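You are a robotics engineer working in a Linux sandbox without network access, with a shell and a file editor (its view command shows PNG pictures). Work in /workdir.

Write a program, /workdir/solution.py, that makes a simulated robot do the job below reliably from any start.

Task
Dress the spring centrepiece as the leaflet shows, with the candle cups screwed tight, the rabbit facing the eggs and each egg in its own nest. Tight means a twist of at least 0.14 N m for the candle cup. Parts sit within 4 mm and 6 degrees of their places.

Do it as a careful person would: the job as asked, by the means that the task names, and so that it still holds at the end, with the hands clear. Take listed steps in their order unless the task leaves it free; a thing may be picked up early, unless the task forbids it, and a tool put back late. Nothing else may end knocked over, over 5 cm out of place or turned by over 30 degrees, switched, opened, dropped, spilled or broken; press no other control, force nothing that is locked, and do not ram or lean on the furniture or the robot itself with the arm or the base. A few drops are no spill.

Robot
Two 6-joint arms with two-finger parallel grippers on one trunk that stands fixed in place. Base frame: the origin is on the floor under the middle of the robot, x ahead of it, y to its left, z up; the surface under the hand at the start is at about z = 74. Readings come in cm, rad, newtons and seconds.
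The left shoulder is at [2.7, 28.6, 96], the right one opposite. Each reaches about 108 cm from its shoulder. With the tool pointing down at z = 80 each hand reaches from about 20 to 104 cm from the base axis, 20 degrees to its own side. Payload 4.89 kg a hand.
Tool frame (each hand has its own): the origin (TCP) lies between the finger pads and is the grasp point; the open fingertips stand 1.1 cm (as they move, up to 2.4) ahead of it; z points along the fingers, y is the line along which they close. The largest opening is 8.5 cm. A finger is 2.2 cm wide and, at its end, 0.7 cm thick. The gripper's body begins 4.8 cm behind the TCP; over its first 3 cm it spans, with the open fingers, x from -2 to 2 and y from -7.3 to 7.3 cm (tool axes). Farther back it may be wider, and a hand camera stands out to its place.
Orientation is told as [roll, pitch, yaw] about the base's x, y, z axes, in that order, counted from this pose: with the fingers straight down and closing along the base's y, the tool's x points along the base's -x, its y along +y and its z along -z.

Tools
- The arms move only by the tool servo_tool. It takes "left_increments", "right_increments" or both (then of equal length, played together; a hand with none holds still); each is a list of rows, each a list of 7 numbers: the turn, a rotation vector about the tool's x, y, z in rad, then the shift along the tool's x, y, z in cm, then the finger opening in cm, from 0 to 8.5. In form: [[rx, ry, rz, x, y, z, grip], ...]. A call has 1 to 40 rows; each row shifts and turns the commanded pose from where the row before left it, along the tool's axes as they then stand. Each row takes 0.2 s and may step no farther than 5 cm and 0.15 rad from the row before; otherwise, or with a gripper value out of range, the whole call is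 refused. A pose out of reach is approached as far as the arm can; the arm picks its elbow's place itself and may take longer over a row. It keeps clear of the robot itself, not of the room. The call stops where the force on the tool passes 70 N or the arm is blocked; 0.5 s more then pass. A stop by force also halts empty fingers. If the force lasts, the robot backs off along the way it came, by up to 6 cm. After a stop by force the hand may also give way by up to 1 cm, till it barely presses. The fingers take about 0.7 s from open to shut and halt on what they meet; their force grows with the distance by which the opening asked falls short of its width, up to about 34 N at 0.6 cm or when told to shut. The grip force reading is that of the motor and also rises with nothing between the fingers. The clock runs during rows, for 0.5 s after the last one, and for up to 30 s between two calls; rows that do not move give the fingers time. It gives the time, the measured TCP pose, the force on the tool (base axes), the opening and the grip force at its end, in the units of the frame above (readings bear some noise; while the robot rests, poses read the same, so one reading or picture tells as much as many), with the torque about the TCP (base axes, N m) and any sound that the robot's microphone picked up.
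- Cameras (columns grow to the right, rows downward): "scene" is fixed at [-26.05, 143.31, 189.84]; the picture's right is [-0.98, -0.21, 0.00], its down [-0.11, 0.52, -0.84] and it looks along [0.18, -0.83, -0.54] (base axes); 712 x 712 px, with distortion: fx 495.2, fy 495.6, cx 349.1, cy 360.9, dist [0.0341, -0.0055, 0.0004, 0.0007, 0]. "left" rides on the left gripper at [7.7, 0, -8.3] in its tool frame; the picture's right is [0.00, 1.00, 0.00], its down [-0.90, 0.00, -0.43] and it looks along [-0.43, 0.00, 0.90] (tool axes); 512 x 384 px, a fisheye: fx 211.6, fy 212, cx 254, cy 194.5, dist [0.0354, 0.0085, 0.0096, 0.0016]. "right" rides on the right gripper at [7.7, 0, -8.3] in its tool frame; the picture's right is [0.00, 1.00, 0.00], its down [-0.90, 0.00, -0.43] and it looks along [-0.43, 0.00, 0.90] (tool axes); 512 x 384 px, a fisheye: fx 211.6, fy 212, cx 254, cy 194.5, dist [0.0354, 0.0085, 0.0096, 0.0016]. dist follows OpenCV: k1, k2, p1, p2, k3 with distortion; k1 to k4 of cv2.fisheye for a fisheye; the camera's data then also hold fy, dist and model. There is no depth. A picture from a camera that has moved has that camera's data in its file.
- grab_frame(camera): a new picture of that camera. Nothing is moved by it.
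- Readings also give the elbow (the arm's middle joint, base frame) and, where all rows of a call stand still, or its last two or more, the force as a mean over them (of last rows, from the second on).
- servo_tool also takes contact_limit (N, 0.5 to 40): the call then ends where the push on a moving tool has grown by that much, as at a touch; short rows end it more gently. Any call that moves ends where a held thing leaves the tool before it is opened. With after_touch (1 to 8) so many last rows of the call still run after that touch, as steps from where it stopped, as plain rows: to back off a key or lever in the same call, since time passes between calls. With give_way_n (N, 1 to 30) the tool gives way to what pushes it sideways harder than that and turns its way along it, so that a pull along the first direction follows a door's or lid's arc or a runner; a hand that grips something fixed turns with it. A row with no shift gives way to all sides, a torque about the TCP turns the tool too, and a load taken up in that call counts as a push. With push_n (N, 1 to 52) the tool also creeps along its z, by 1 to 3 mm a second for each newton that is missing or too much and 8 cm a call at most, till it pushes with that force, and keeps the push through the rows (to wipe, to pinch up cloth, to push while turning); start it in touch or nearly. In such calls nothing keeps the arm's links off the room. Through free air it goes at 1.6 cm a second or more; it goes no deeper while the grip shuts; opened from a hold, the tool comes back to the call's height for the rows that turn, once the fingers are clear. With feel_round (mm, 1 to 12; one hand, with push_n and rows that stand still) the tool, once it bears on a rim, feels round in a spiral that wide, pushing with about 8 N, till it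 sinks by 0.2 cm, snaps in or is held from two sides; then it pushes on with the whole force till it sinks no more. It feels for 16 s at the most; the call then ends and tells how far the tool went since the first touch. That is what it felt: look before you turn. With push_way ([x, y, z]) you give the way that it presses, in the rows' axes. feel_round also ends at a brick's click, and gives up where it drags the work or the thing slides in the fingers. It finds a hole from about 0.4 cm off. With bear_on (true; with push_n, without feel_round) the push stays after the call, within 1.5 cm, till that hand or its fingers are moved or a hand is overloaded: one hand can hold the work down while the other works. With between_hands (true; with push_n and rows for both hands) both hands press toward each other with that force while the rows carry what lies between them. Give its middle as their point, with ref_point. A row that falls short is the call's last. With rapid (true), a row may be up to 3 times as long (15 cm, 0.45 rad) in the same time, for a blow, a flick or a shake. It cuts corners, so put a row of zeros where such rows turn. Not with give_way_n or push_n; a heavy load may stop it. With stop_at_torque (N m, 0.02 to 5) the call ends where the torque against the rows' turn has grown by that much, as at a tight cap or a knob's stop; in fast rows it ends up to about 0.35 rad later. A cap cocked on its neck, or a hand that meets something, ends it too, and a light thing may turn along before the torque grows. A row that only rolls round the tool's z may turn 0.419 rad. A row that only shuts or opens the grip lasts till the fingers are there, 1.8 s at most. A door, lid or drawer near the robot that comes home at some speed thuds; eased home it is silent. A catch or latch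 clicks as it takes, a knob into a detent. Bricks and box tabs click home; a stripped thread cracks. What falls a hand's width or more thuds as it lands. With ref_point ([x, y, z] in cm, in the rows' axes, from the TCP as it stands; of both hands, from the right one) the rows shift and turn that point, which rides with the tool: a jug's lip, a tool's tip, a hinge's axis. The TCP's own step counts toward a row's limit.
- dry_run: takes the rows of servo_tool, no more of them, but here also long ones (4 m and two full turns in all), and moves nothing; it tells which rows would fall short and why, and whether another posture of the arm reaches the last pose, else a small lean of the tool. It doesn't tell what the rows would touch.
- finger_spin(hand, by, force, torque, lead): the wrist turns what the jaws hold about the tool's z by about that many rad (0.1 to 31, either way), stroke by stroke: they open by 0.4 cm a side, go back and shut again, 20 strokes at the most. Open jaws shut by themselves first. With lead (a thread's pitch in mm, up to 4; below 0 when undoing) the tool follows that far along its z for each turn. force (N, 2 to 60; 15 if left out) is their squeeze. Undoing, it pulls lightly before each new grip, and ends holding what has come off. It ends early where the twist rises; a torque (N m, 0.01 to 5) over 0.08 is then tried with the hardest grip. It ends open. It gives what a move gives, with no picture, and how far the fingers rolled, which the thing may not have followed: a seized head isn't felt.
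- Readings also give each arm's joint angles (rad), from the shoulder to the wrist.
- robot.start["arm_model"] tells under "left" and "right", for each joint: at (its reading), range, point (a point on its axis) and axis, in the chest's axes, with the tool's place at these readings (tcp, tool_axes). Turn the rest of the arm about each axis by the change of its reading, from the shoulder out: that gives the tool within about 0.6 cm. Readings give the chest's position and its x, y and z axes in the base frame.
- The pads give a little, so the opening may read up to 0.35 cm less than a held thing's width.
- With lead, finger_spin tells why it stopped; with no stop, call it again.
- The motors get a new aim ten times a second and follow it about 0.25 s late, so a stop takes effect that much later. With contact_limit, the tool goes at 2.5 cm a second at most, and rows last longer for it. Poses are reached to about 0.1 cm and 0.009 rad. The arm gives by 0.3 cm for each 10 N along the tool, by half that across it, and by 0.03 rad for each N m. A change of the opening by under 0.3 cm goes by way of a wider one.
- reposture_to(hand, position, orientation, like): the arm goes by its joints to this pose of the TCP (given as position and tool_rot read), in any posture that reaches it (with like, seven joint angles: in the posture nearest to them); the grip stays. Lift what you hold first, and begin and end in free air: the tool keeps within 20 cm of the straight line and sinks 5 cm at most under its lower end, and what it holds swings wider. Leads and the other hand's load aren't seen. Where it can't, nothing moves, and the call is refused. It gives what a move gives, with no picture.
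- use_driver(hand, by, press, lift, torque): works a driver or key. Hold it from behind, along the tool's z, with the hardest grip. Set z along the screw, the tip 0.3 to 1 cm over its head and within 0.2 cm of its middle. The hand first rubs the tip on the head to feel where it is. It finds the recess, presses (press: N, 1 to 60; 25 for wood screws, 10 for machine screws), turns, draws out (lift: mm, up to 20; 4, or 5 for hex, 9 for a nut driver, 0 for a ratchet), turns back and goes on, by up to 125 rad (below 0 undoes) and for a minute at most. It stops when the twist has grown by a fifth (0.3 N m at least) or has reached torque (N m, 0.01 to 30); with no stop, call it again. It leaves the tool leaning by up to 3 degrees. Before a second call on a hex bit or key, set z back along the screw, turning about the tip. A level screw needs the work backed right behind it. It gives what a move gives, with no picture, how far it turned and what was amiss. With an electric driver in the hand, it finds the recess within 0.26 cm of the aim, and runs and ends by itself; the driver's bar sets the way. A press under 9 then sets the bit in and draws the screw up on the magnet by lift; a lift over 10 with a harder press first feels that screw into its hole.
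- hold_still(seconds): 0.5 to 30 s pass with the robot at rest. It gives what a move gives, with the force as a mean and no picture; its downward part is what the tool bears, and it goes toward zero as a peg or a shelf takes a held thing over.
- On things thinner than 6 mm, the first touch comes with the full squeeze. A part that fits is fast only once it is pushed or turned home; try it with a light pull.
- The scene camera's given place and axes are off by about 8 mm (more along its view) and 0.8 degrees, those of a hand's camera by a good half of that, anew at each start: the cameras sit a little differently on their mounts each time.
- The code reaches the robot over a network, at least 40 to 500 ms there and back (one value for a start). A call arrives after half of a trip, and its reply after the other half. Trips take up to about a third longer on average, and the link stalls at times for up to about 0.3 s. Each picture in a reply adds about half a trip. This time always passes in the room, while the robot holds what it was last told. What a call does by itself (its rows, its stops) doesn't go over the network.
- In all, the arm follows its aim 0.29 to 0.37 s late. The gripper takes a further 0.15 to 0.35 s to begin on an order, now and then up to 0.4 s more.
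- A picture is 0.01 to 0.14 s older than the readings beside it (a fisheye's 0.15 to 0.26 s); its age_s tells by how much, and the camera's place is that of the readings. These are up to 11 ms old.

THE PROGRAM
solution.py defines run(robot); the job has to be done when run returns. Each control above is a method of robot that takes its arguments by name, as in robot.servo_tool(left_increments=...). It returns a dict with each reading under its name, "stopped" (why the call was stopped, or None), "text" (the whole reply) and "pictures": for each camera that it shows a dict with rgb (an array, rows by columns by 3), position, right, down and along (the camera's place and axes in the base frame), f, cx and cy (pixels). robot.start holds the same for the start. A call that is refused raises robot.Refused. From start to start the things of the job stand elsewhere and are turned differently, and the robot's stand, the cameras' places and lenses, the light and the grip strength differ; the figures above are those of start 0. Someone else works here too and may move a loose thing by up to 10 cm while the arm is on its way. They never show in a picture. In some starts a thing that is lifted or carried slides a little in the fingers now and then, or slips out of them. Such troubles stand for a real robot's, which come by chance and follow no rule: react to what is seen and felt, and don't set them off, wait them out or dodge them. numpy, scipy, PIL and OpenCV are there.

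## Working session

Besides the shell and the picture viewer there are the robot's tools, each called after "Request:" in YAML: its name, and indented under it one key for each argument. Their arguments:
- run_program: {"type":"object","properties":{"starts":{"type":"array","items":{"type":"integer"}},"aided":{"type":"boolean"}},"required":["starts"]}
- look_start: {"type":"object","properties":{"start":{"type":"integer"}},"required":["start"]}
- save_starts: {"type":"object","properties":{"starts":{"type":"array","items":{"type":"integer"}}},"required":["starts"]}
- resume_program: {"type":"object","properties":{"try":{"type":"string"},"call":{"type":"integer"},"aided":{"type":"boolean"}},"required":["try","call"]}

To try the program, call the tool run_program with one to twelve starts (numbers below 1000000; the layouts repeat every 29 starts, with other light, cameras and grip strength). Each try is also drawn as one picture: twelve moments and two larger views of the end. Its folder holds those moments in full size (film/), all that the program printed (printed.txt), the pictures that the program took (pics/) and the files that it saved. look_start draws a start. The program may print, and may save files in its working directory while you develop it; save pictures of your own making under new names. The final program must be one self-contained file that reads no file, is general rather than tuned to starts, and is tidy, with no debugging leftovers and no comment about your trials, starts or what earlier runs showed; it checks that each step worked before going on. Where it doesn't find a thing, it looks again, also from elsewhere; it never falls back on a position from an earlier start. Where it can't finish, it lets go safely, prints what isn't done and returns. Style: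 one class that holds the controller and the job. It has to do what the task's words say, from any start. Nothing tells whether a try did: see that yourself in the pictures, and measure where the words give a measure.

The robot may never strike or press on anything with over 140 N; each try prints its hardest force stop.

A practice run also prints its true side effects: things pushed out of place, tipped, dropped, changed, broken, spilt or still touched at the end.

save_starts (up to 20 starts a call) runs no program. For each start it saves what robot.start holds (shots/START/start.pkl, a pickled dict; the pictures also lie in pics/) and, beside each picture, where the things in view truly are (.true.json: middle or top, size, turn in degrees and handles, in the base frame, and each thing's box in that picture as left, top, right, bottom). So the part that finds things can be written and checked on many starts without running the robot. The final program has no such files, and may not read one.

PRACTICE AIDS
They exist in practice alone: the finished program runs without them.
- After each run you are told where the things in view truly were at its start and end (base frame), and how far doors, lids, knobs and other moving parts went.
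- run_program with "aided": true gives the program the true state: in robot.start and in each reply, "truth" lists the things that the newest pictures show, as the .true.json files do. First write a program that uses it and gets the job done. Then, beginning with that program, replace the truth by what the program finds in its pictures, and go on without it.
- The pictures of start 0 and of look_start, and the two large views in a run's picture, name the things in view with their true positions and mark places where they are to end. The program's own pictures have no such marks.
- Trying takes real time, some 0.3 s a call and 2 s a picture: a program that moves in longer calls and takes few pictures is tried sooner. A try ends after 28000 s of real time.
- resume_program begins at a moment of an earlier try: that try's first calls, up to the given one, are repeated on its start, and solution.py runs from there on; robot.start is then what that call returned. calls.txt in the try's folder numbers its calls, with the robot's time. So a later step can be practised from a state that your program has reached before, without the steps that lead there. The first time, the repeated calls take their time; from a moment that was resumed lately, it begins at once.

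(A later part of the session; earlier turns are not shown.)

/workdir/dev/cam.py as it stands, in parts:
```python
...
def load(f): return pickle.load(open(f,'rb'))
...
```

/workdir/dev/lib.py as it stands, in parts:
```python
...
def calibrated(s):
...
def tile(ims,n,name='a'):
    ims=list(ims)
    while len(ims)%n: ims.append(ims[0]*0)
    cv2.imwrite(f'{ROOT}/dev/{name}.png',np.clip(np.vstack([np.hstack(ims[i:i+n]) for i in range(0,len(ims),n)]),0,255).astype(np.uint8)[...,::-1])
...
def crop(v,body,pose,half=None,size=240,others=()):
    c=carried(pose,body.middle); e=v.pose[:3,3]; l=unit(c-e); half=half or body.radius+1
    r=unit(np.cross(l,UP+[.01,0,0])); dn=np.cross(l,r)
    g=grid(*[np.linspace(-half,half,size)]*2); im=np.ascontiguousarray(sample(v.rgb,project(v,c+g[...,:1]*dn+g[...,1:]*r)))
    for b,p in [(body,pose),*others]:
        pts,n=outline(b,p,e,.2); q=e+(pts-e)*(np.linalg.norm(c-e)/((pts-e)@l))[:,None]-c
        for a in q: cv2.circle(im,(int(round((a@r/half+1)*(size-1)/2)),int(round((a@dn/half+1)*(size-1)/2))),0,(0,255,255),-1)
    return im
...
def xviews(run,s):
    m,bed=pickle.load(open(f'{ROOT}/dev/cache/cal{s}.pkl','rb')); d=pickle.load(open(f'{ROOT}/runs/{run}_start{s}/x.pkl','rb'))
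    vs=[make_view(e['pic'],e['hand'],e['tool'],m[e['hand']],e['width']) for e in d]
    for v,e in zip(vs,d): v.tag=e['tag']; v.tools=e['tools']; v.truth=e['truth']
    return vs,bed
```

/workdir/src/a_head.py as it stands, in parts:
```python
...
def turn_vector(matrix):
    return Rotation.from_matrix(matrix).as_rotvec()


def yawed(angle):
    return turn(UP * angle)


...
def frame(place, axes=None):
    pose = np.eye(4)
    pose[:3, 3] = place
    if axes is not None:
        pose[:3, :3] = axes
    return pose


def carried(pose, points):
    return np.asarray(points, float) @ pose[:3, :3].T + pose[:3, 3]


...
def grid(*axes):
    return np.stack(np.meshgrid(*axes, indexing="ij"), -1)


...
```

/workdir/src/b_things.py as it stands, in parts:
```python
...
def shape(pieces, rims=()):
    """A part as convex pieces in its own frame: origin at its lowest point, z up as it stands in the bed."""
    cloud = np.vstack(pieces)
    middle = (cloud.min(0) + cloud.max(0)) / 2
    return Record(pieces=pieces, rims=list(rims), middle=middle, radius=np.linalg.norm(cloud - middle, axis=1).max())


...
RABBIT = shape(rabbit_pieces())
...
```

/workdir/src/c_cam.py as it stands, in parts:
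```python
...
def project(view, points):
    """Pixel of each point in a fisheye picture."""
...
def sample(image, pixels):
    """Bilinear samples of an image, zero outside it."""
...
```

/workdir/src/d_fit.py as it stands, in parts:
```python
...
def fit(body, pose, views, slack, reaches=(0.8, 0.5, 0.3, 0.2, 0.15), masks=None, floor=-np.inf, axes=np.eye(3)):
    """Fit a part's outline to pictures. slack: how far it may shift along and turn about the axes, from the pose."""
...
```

View /workdir/dev/a.png

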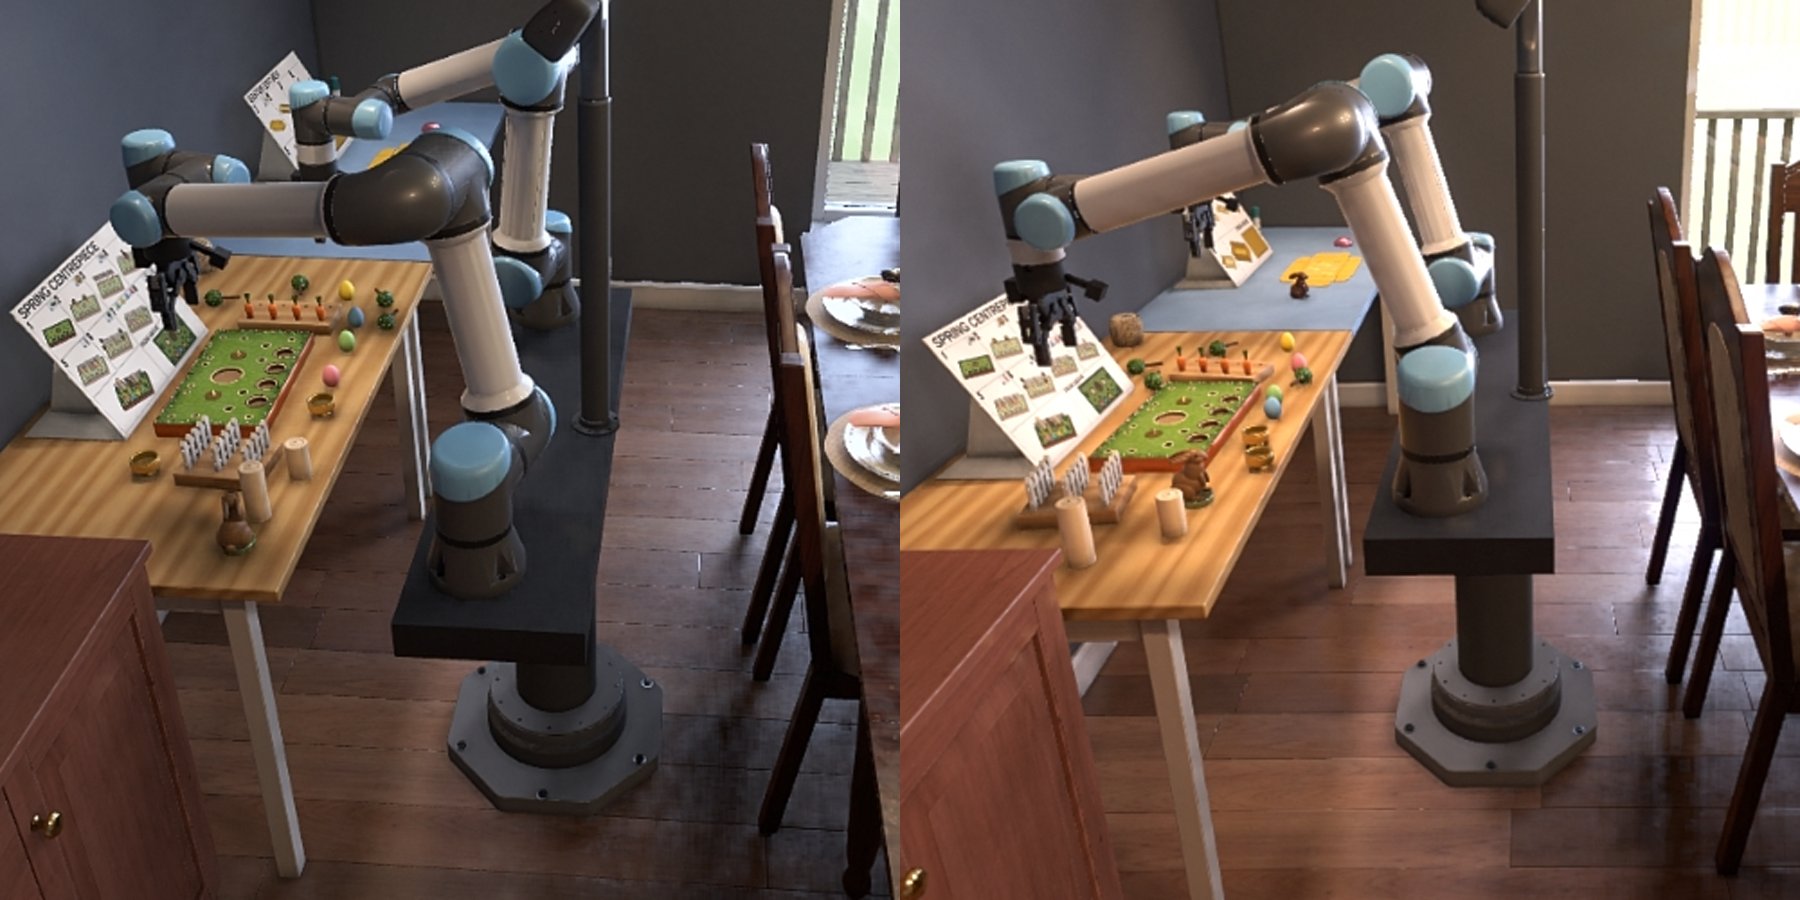

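```bash
cd /workdir && cat > dev/t_room.py <<'E'
exec(open('/workdir/dev/lib.py').read())
vs,bed,T,m=calibrated(1)
def ov(idx,P):
    return np.ascontiguousarray(np.mean([sample(vs[i].rgb,project(vs[i],P)) for i in idx],0)**.8*3.5)
ims=[]
for z in (82,86,90,94):
    P=grid(np.arange(110,40,-.2),np.arange(110,50,-.125),[float(z)])[:,:,0]; im=ov([0,1],P)
    for x in range(40,111,10):
        for y in range(50,111,10): cv2.circle(im,(int((110-y)*8),int((110-x)*5)),1,(0,255,255),-1)
    ims.append(im)
for z,c,idx in [(76.5,(62,-24),[8,10,11]),(76.5,(67.4,34.7),[0,2,3])]:
  for i in idx[:2]:
    yaw=np.radians(-10 if c[1]<0 else 7); o=[61.75,-21.15] if c[1]<0 else c
    F=frame([*o,z],yawed(yaw)); P=carried(F,grid(np.arange(14,-14,-.08),np.arange(19.2,-19.2,-.08)[:480],[0.])[:,:,0]); im=ov([i],P)[:350]
    for x in range(-12,13,2):
        for y in range(-18,19,2): cv2.circle(im,(int((19.2-y)*12.5),int((14-x)*12.5)),1,(0,255,255) if x or y else (255,0,0),-1)
    ims.append(im)
# leaflet side plane y=const (left edge)
for y,idx in [(24.3,[0]),(24.3,[1]),(-17.3,[8]),(-17.3,[9])]:
    g=grid(np.arange(103,74,-1/12)[:350],np.arange(70,110,1/12)[:480]); g=np.pad(g,((0,350-len(g)),(0,0),(0,0)),'edge'); P=np.dstack([g[...,1],np.full(g.shape[:2],y),g[...,0]]); im=ov(idx,P)
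    for x in range(70,111,5):
        for z in range(74,104,5): cv2.circle(im,(int((x-70)*12),int((103-z)*12)),1,(0,255,255),-1)
    ims.append(im)
tile(ims,4)
E
python dev/t_room.py
```

```text
(no output)
```

View /workdir/dev/a.png

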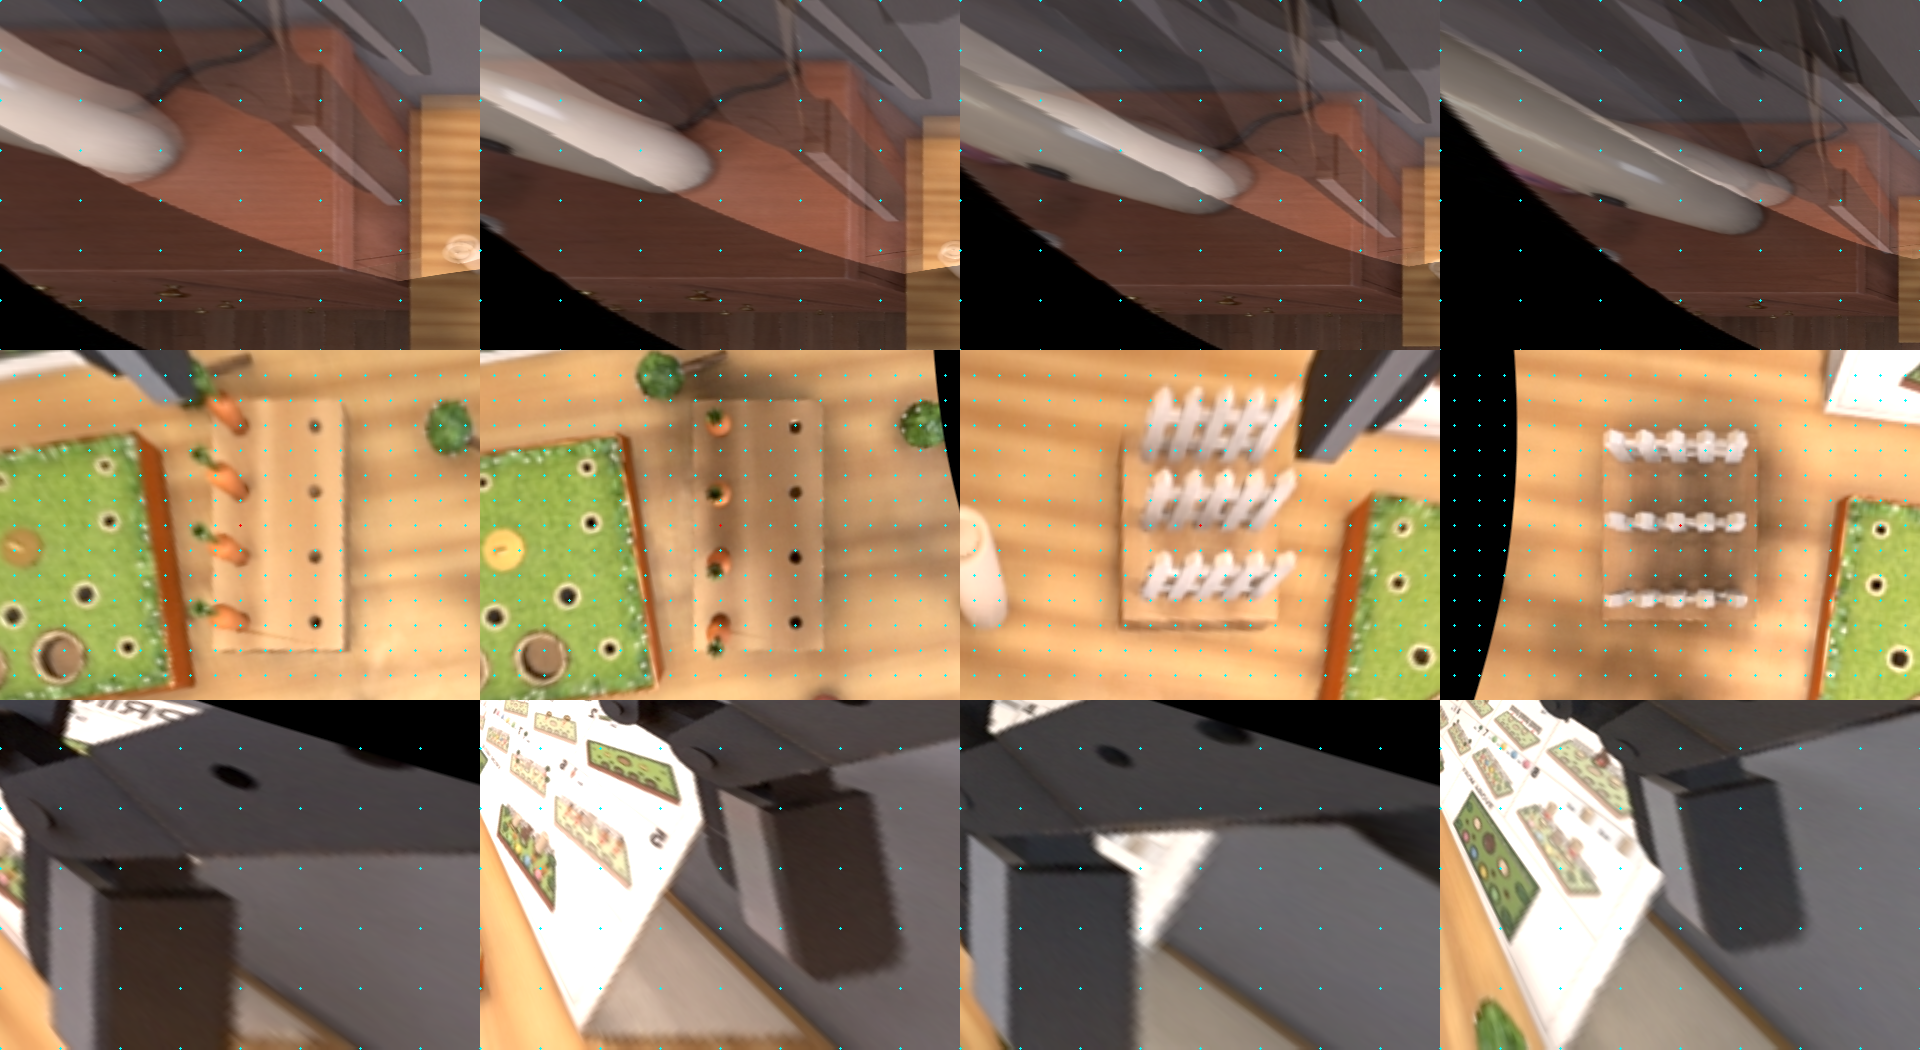

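```bash
cd /workdir && cat > dev/t_rab.py <<'E'
exec(open('/workdir/dev/lib.py').read())
x,bed=xviews('013',1); P=frame([48.62,32.9,74],yawed(np.radians(175.4))); G=np.linalg.inv(x[1].tools['left'])@P; ims=[]
for i in range(8):
    v=x[i]; p=P if i==0 else (v.tools['left'] if i<6 else x[5].tools['left'])@G
    fs=[fit(RABBIT,p@frame([0,0,0],yawed(a)),[v],[.5,.5,.5,.1,.1,.5]) for a in (0,-.35)]; f=max(fs,key=lambda f:f.score)
    d=np.linalg.inv(p)@f.pose; print(i,v.tag,d[:3,3],np.degrees(turn_vector(d[:3,:3])),[round(f.score,2) for f in fs]); ims.append(crop(v,RABBIT,p,7,400))
tile(ims,4)
E
python dev/t_rab.py
```

```text
0 rabbit pre [-0.05  0.06  0.01] [ 0.35  0.53 -1.13] [np.float64(0.92), np.float64(0.58)]
1 rabbit held [ 0.02 -0.14 -0.02] [ 1.03 -0.69 -4.22] [np.float64(0.9), np.float64(0.74)]
2 rabbit held [ 0.02 -0.2   0.01] [ 0.63 -0.49 -3.86] [np.float64(0.93), np.float64(0.81)]
3 rabbit over [ 0.1  -0.1   0.02] [ 1.28 -0.83 -3.88] [np.float64(0.87), np.float64(0.77)]
4 rabbit over [ 0.1  -0.08  0.07] [ 0.11 -0.53 -1.46] [np.float64(0.79), np.float64(0.71)]
5 rabbit in [0.21 0.32 0.2 ] [ 2.17 -1.43 -0.68] [np.float64(0.78), np.float64(0.65)]
6 rabbit after [-0.17  0.08 -0.19] [  0.15   1.87 -18.18] [np.float64(0.46), np.float64(0.52)]
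7 rabbit after [ 0.01  0.27 -0.21] [  2.79   0.72 -25.18] [np.float64(0.51), np.float64(0.56)]
```

View /workdir/dev/a.png

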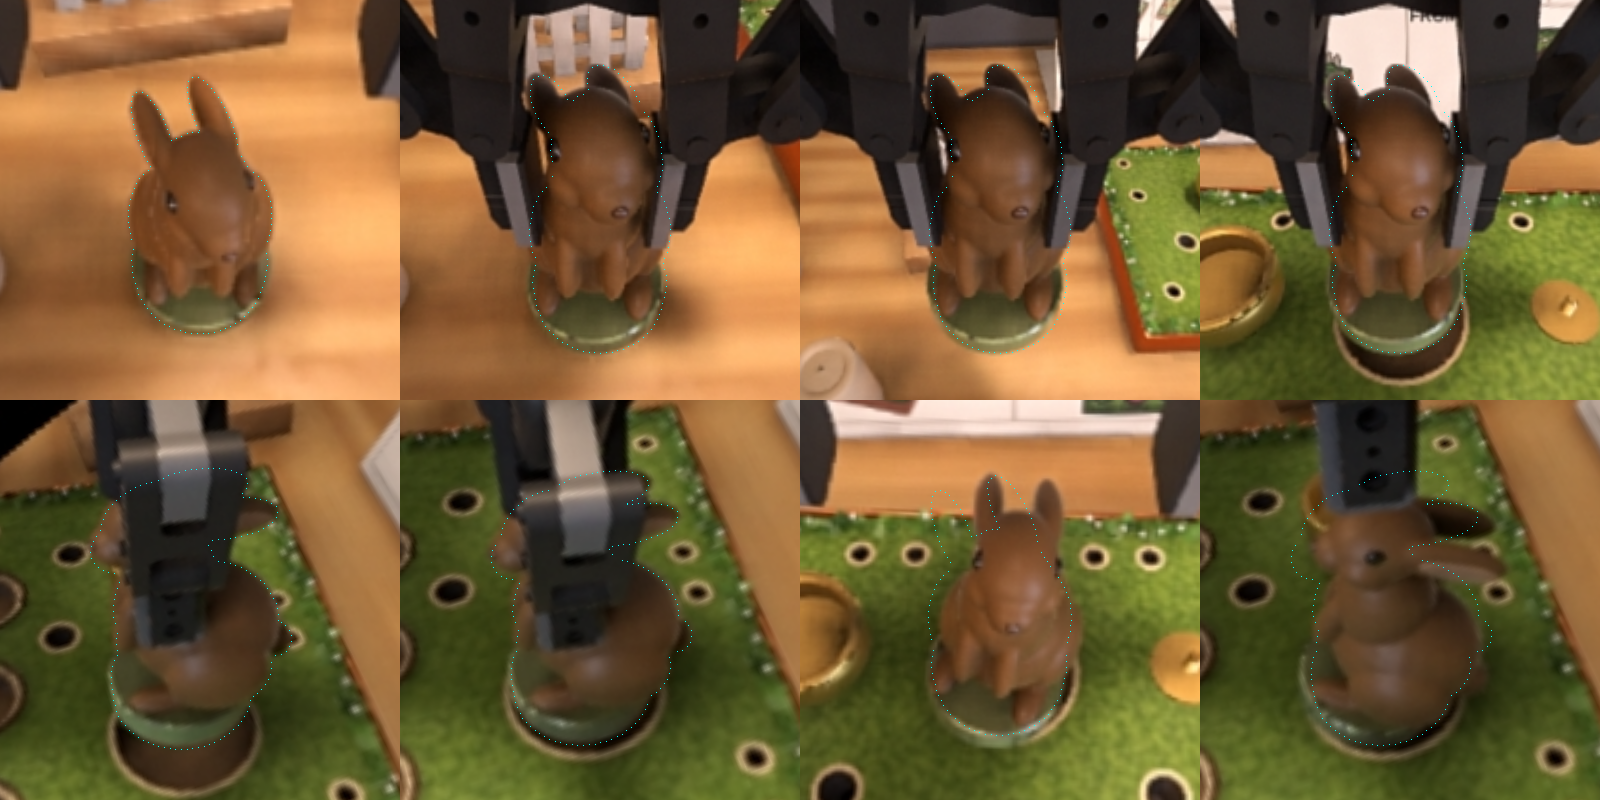

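```bash
cd /workdir && cat > dev/t_proto.py <<'E'
import pickle,numpy as np
np.set_printoptions(precision=2,suppress=True,linewidth=170)
d=pickle.load(open('/workdir/dev/cache/col.pkl','rb'))
def rgb(f):
    f=f+[.295,.41,5.0]; g=f[:,2]-(f[:,0]-f[:,1])/4
    return np.exp(np.c_[g+f[:,0],g,g-f[:,1]])-8
def feat(c):
    r,g,b=np.log(np.maximum(c,0)+25).T; return np.c_[(r+2*g+b)/4,2*(r-g),1.2*(g-b)]
def back(f):
    g=f[0]-(f[1]/2-f[2]/1.2)/4; return tuple(int(round(x)) for x in np.exp([g+f[1]/2,g,g-f[2]/1.2])-25)
e=d.pop('egg'); d['pink']=e[(e[:,0]>-.1)&(e[:,1]<-.05)]; d['blue']=e[(e[:,0]<-.2)&(e[:,1]<-.3)]; d['yellow']=e[(e[:,0]>-.24)&(e[:,1]>.2)]; d['green']=e[(e[:,0]<-.26)&(e[:,1]>-.15)]
c=d.pop('cup'); d['cupd']=c[c[:,2]<.1]; d['cupl']=c[c[:,2]>=.1]
r=d['rabbit']; d['rabbit']=r[r[:,0]>-.06]; d['base']=r[r[:,0]<-.15]; d['moss']=d['moss'][d['moss'][:,0]<-.3]; d['ball']=d['ball'][d['ball'][:,0]<-.3]
S=np.array([.16,.08,.08])
for k,f in d.items():
    F=feat(rgb(f))/S; m=F.mean(0); u,s,vt=np.linalg.svd(F-m,full_matrices=False); t=(F-m)@vt[0]*np.sign(vt[0,0]); ax=vt[0]*np.sign(vt[0,0])
    lo,hi=np.percentile(t,[8,92]); res=F-m-np.clip(t,lo,hi)[:,None]*ax
    print(k,back((m+lo*ax)*S),back((m+hi*ax)*S),res.std(0),np.percentile(np.linalg.norm(res,axis=1),[50,90]))
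print(rgb(np.zeros((1,3))))
E
python dev/t_proto.py
```

```text
wood (148, 103, 63) (236, 181, 121) [0.58 0.82 0.65] [0.62 1.44]
moss (131, 155, 57) (138, 151, 78) [0.87 0.71 0.54] [0.75 2.01]
candle (143, 104, 73) (238, 215, 193) [0.67 0.59 0.66] [0.78 1.73]
rabbit (90, 55, 28) (143, 104, 76) [0.82 0.71 0.58] [0.89 1.99]
fence (141, 117, 99) (211, 203, 205) [0.71 0.43 0.52] [0.69 1.56]
carrot (147, 63, 20) (214, 121, 67) [0.82 0.54 0.63] [0.87 1.74]
ball (58, 72, 25) (89, 108, 67) [1.06 1.68 0.7 ] [1.73 3.23]
leaves (53, 62, 23) (103, 89, 41) [1.18 0.76 1.08] [1.35 2.81]
stem (95, 60, 32) (112, 79, 55) [0.83 0.39 0.47] [0.69 1.65]
pink (169, 83, 73) (260, 171, 191) [0.76 0.72 0.84] [1.   2.06]
blue (99, 105, 104) (140, 185, 232) [0.93 0.62 0.49] [0.89 1.95]
yellow (175, 122, 29) (247, 219, 96) [1.09 0.58 1.02] [1.06 2.44]
green (124, 131, 64) (182, 231, 154) [0.97 0.79 0.79] [1.11 2.24]
cupd (135, 83, 25) (161, 125, 71) [1.24 0.76 0.76] [1.3  2.41]
cupl (249, 195, 96) (240, 249, 248) [0.6  0.82 0.64] [0.93 1.74]
base (78, 73, 45) (139, 133, 99) [0.41 0.84 0.53] [0.78 1.7 ]
[[197.15 144.74  93.37]]
```

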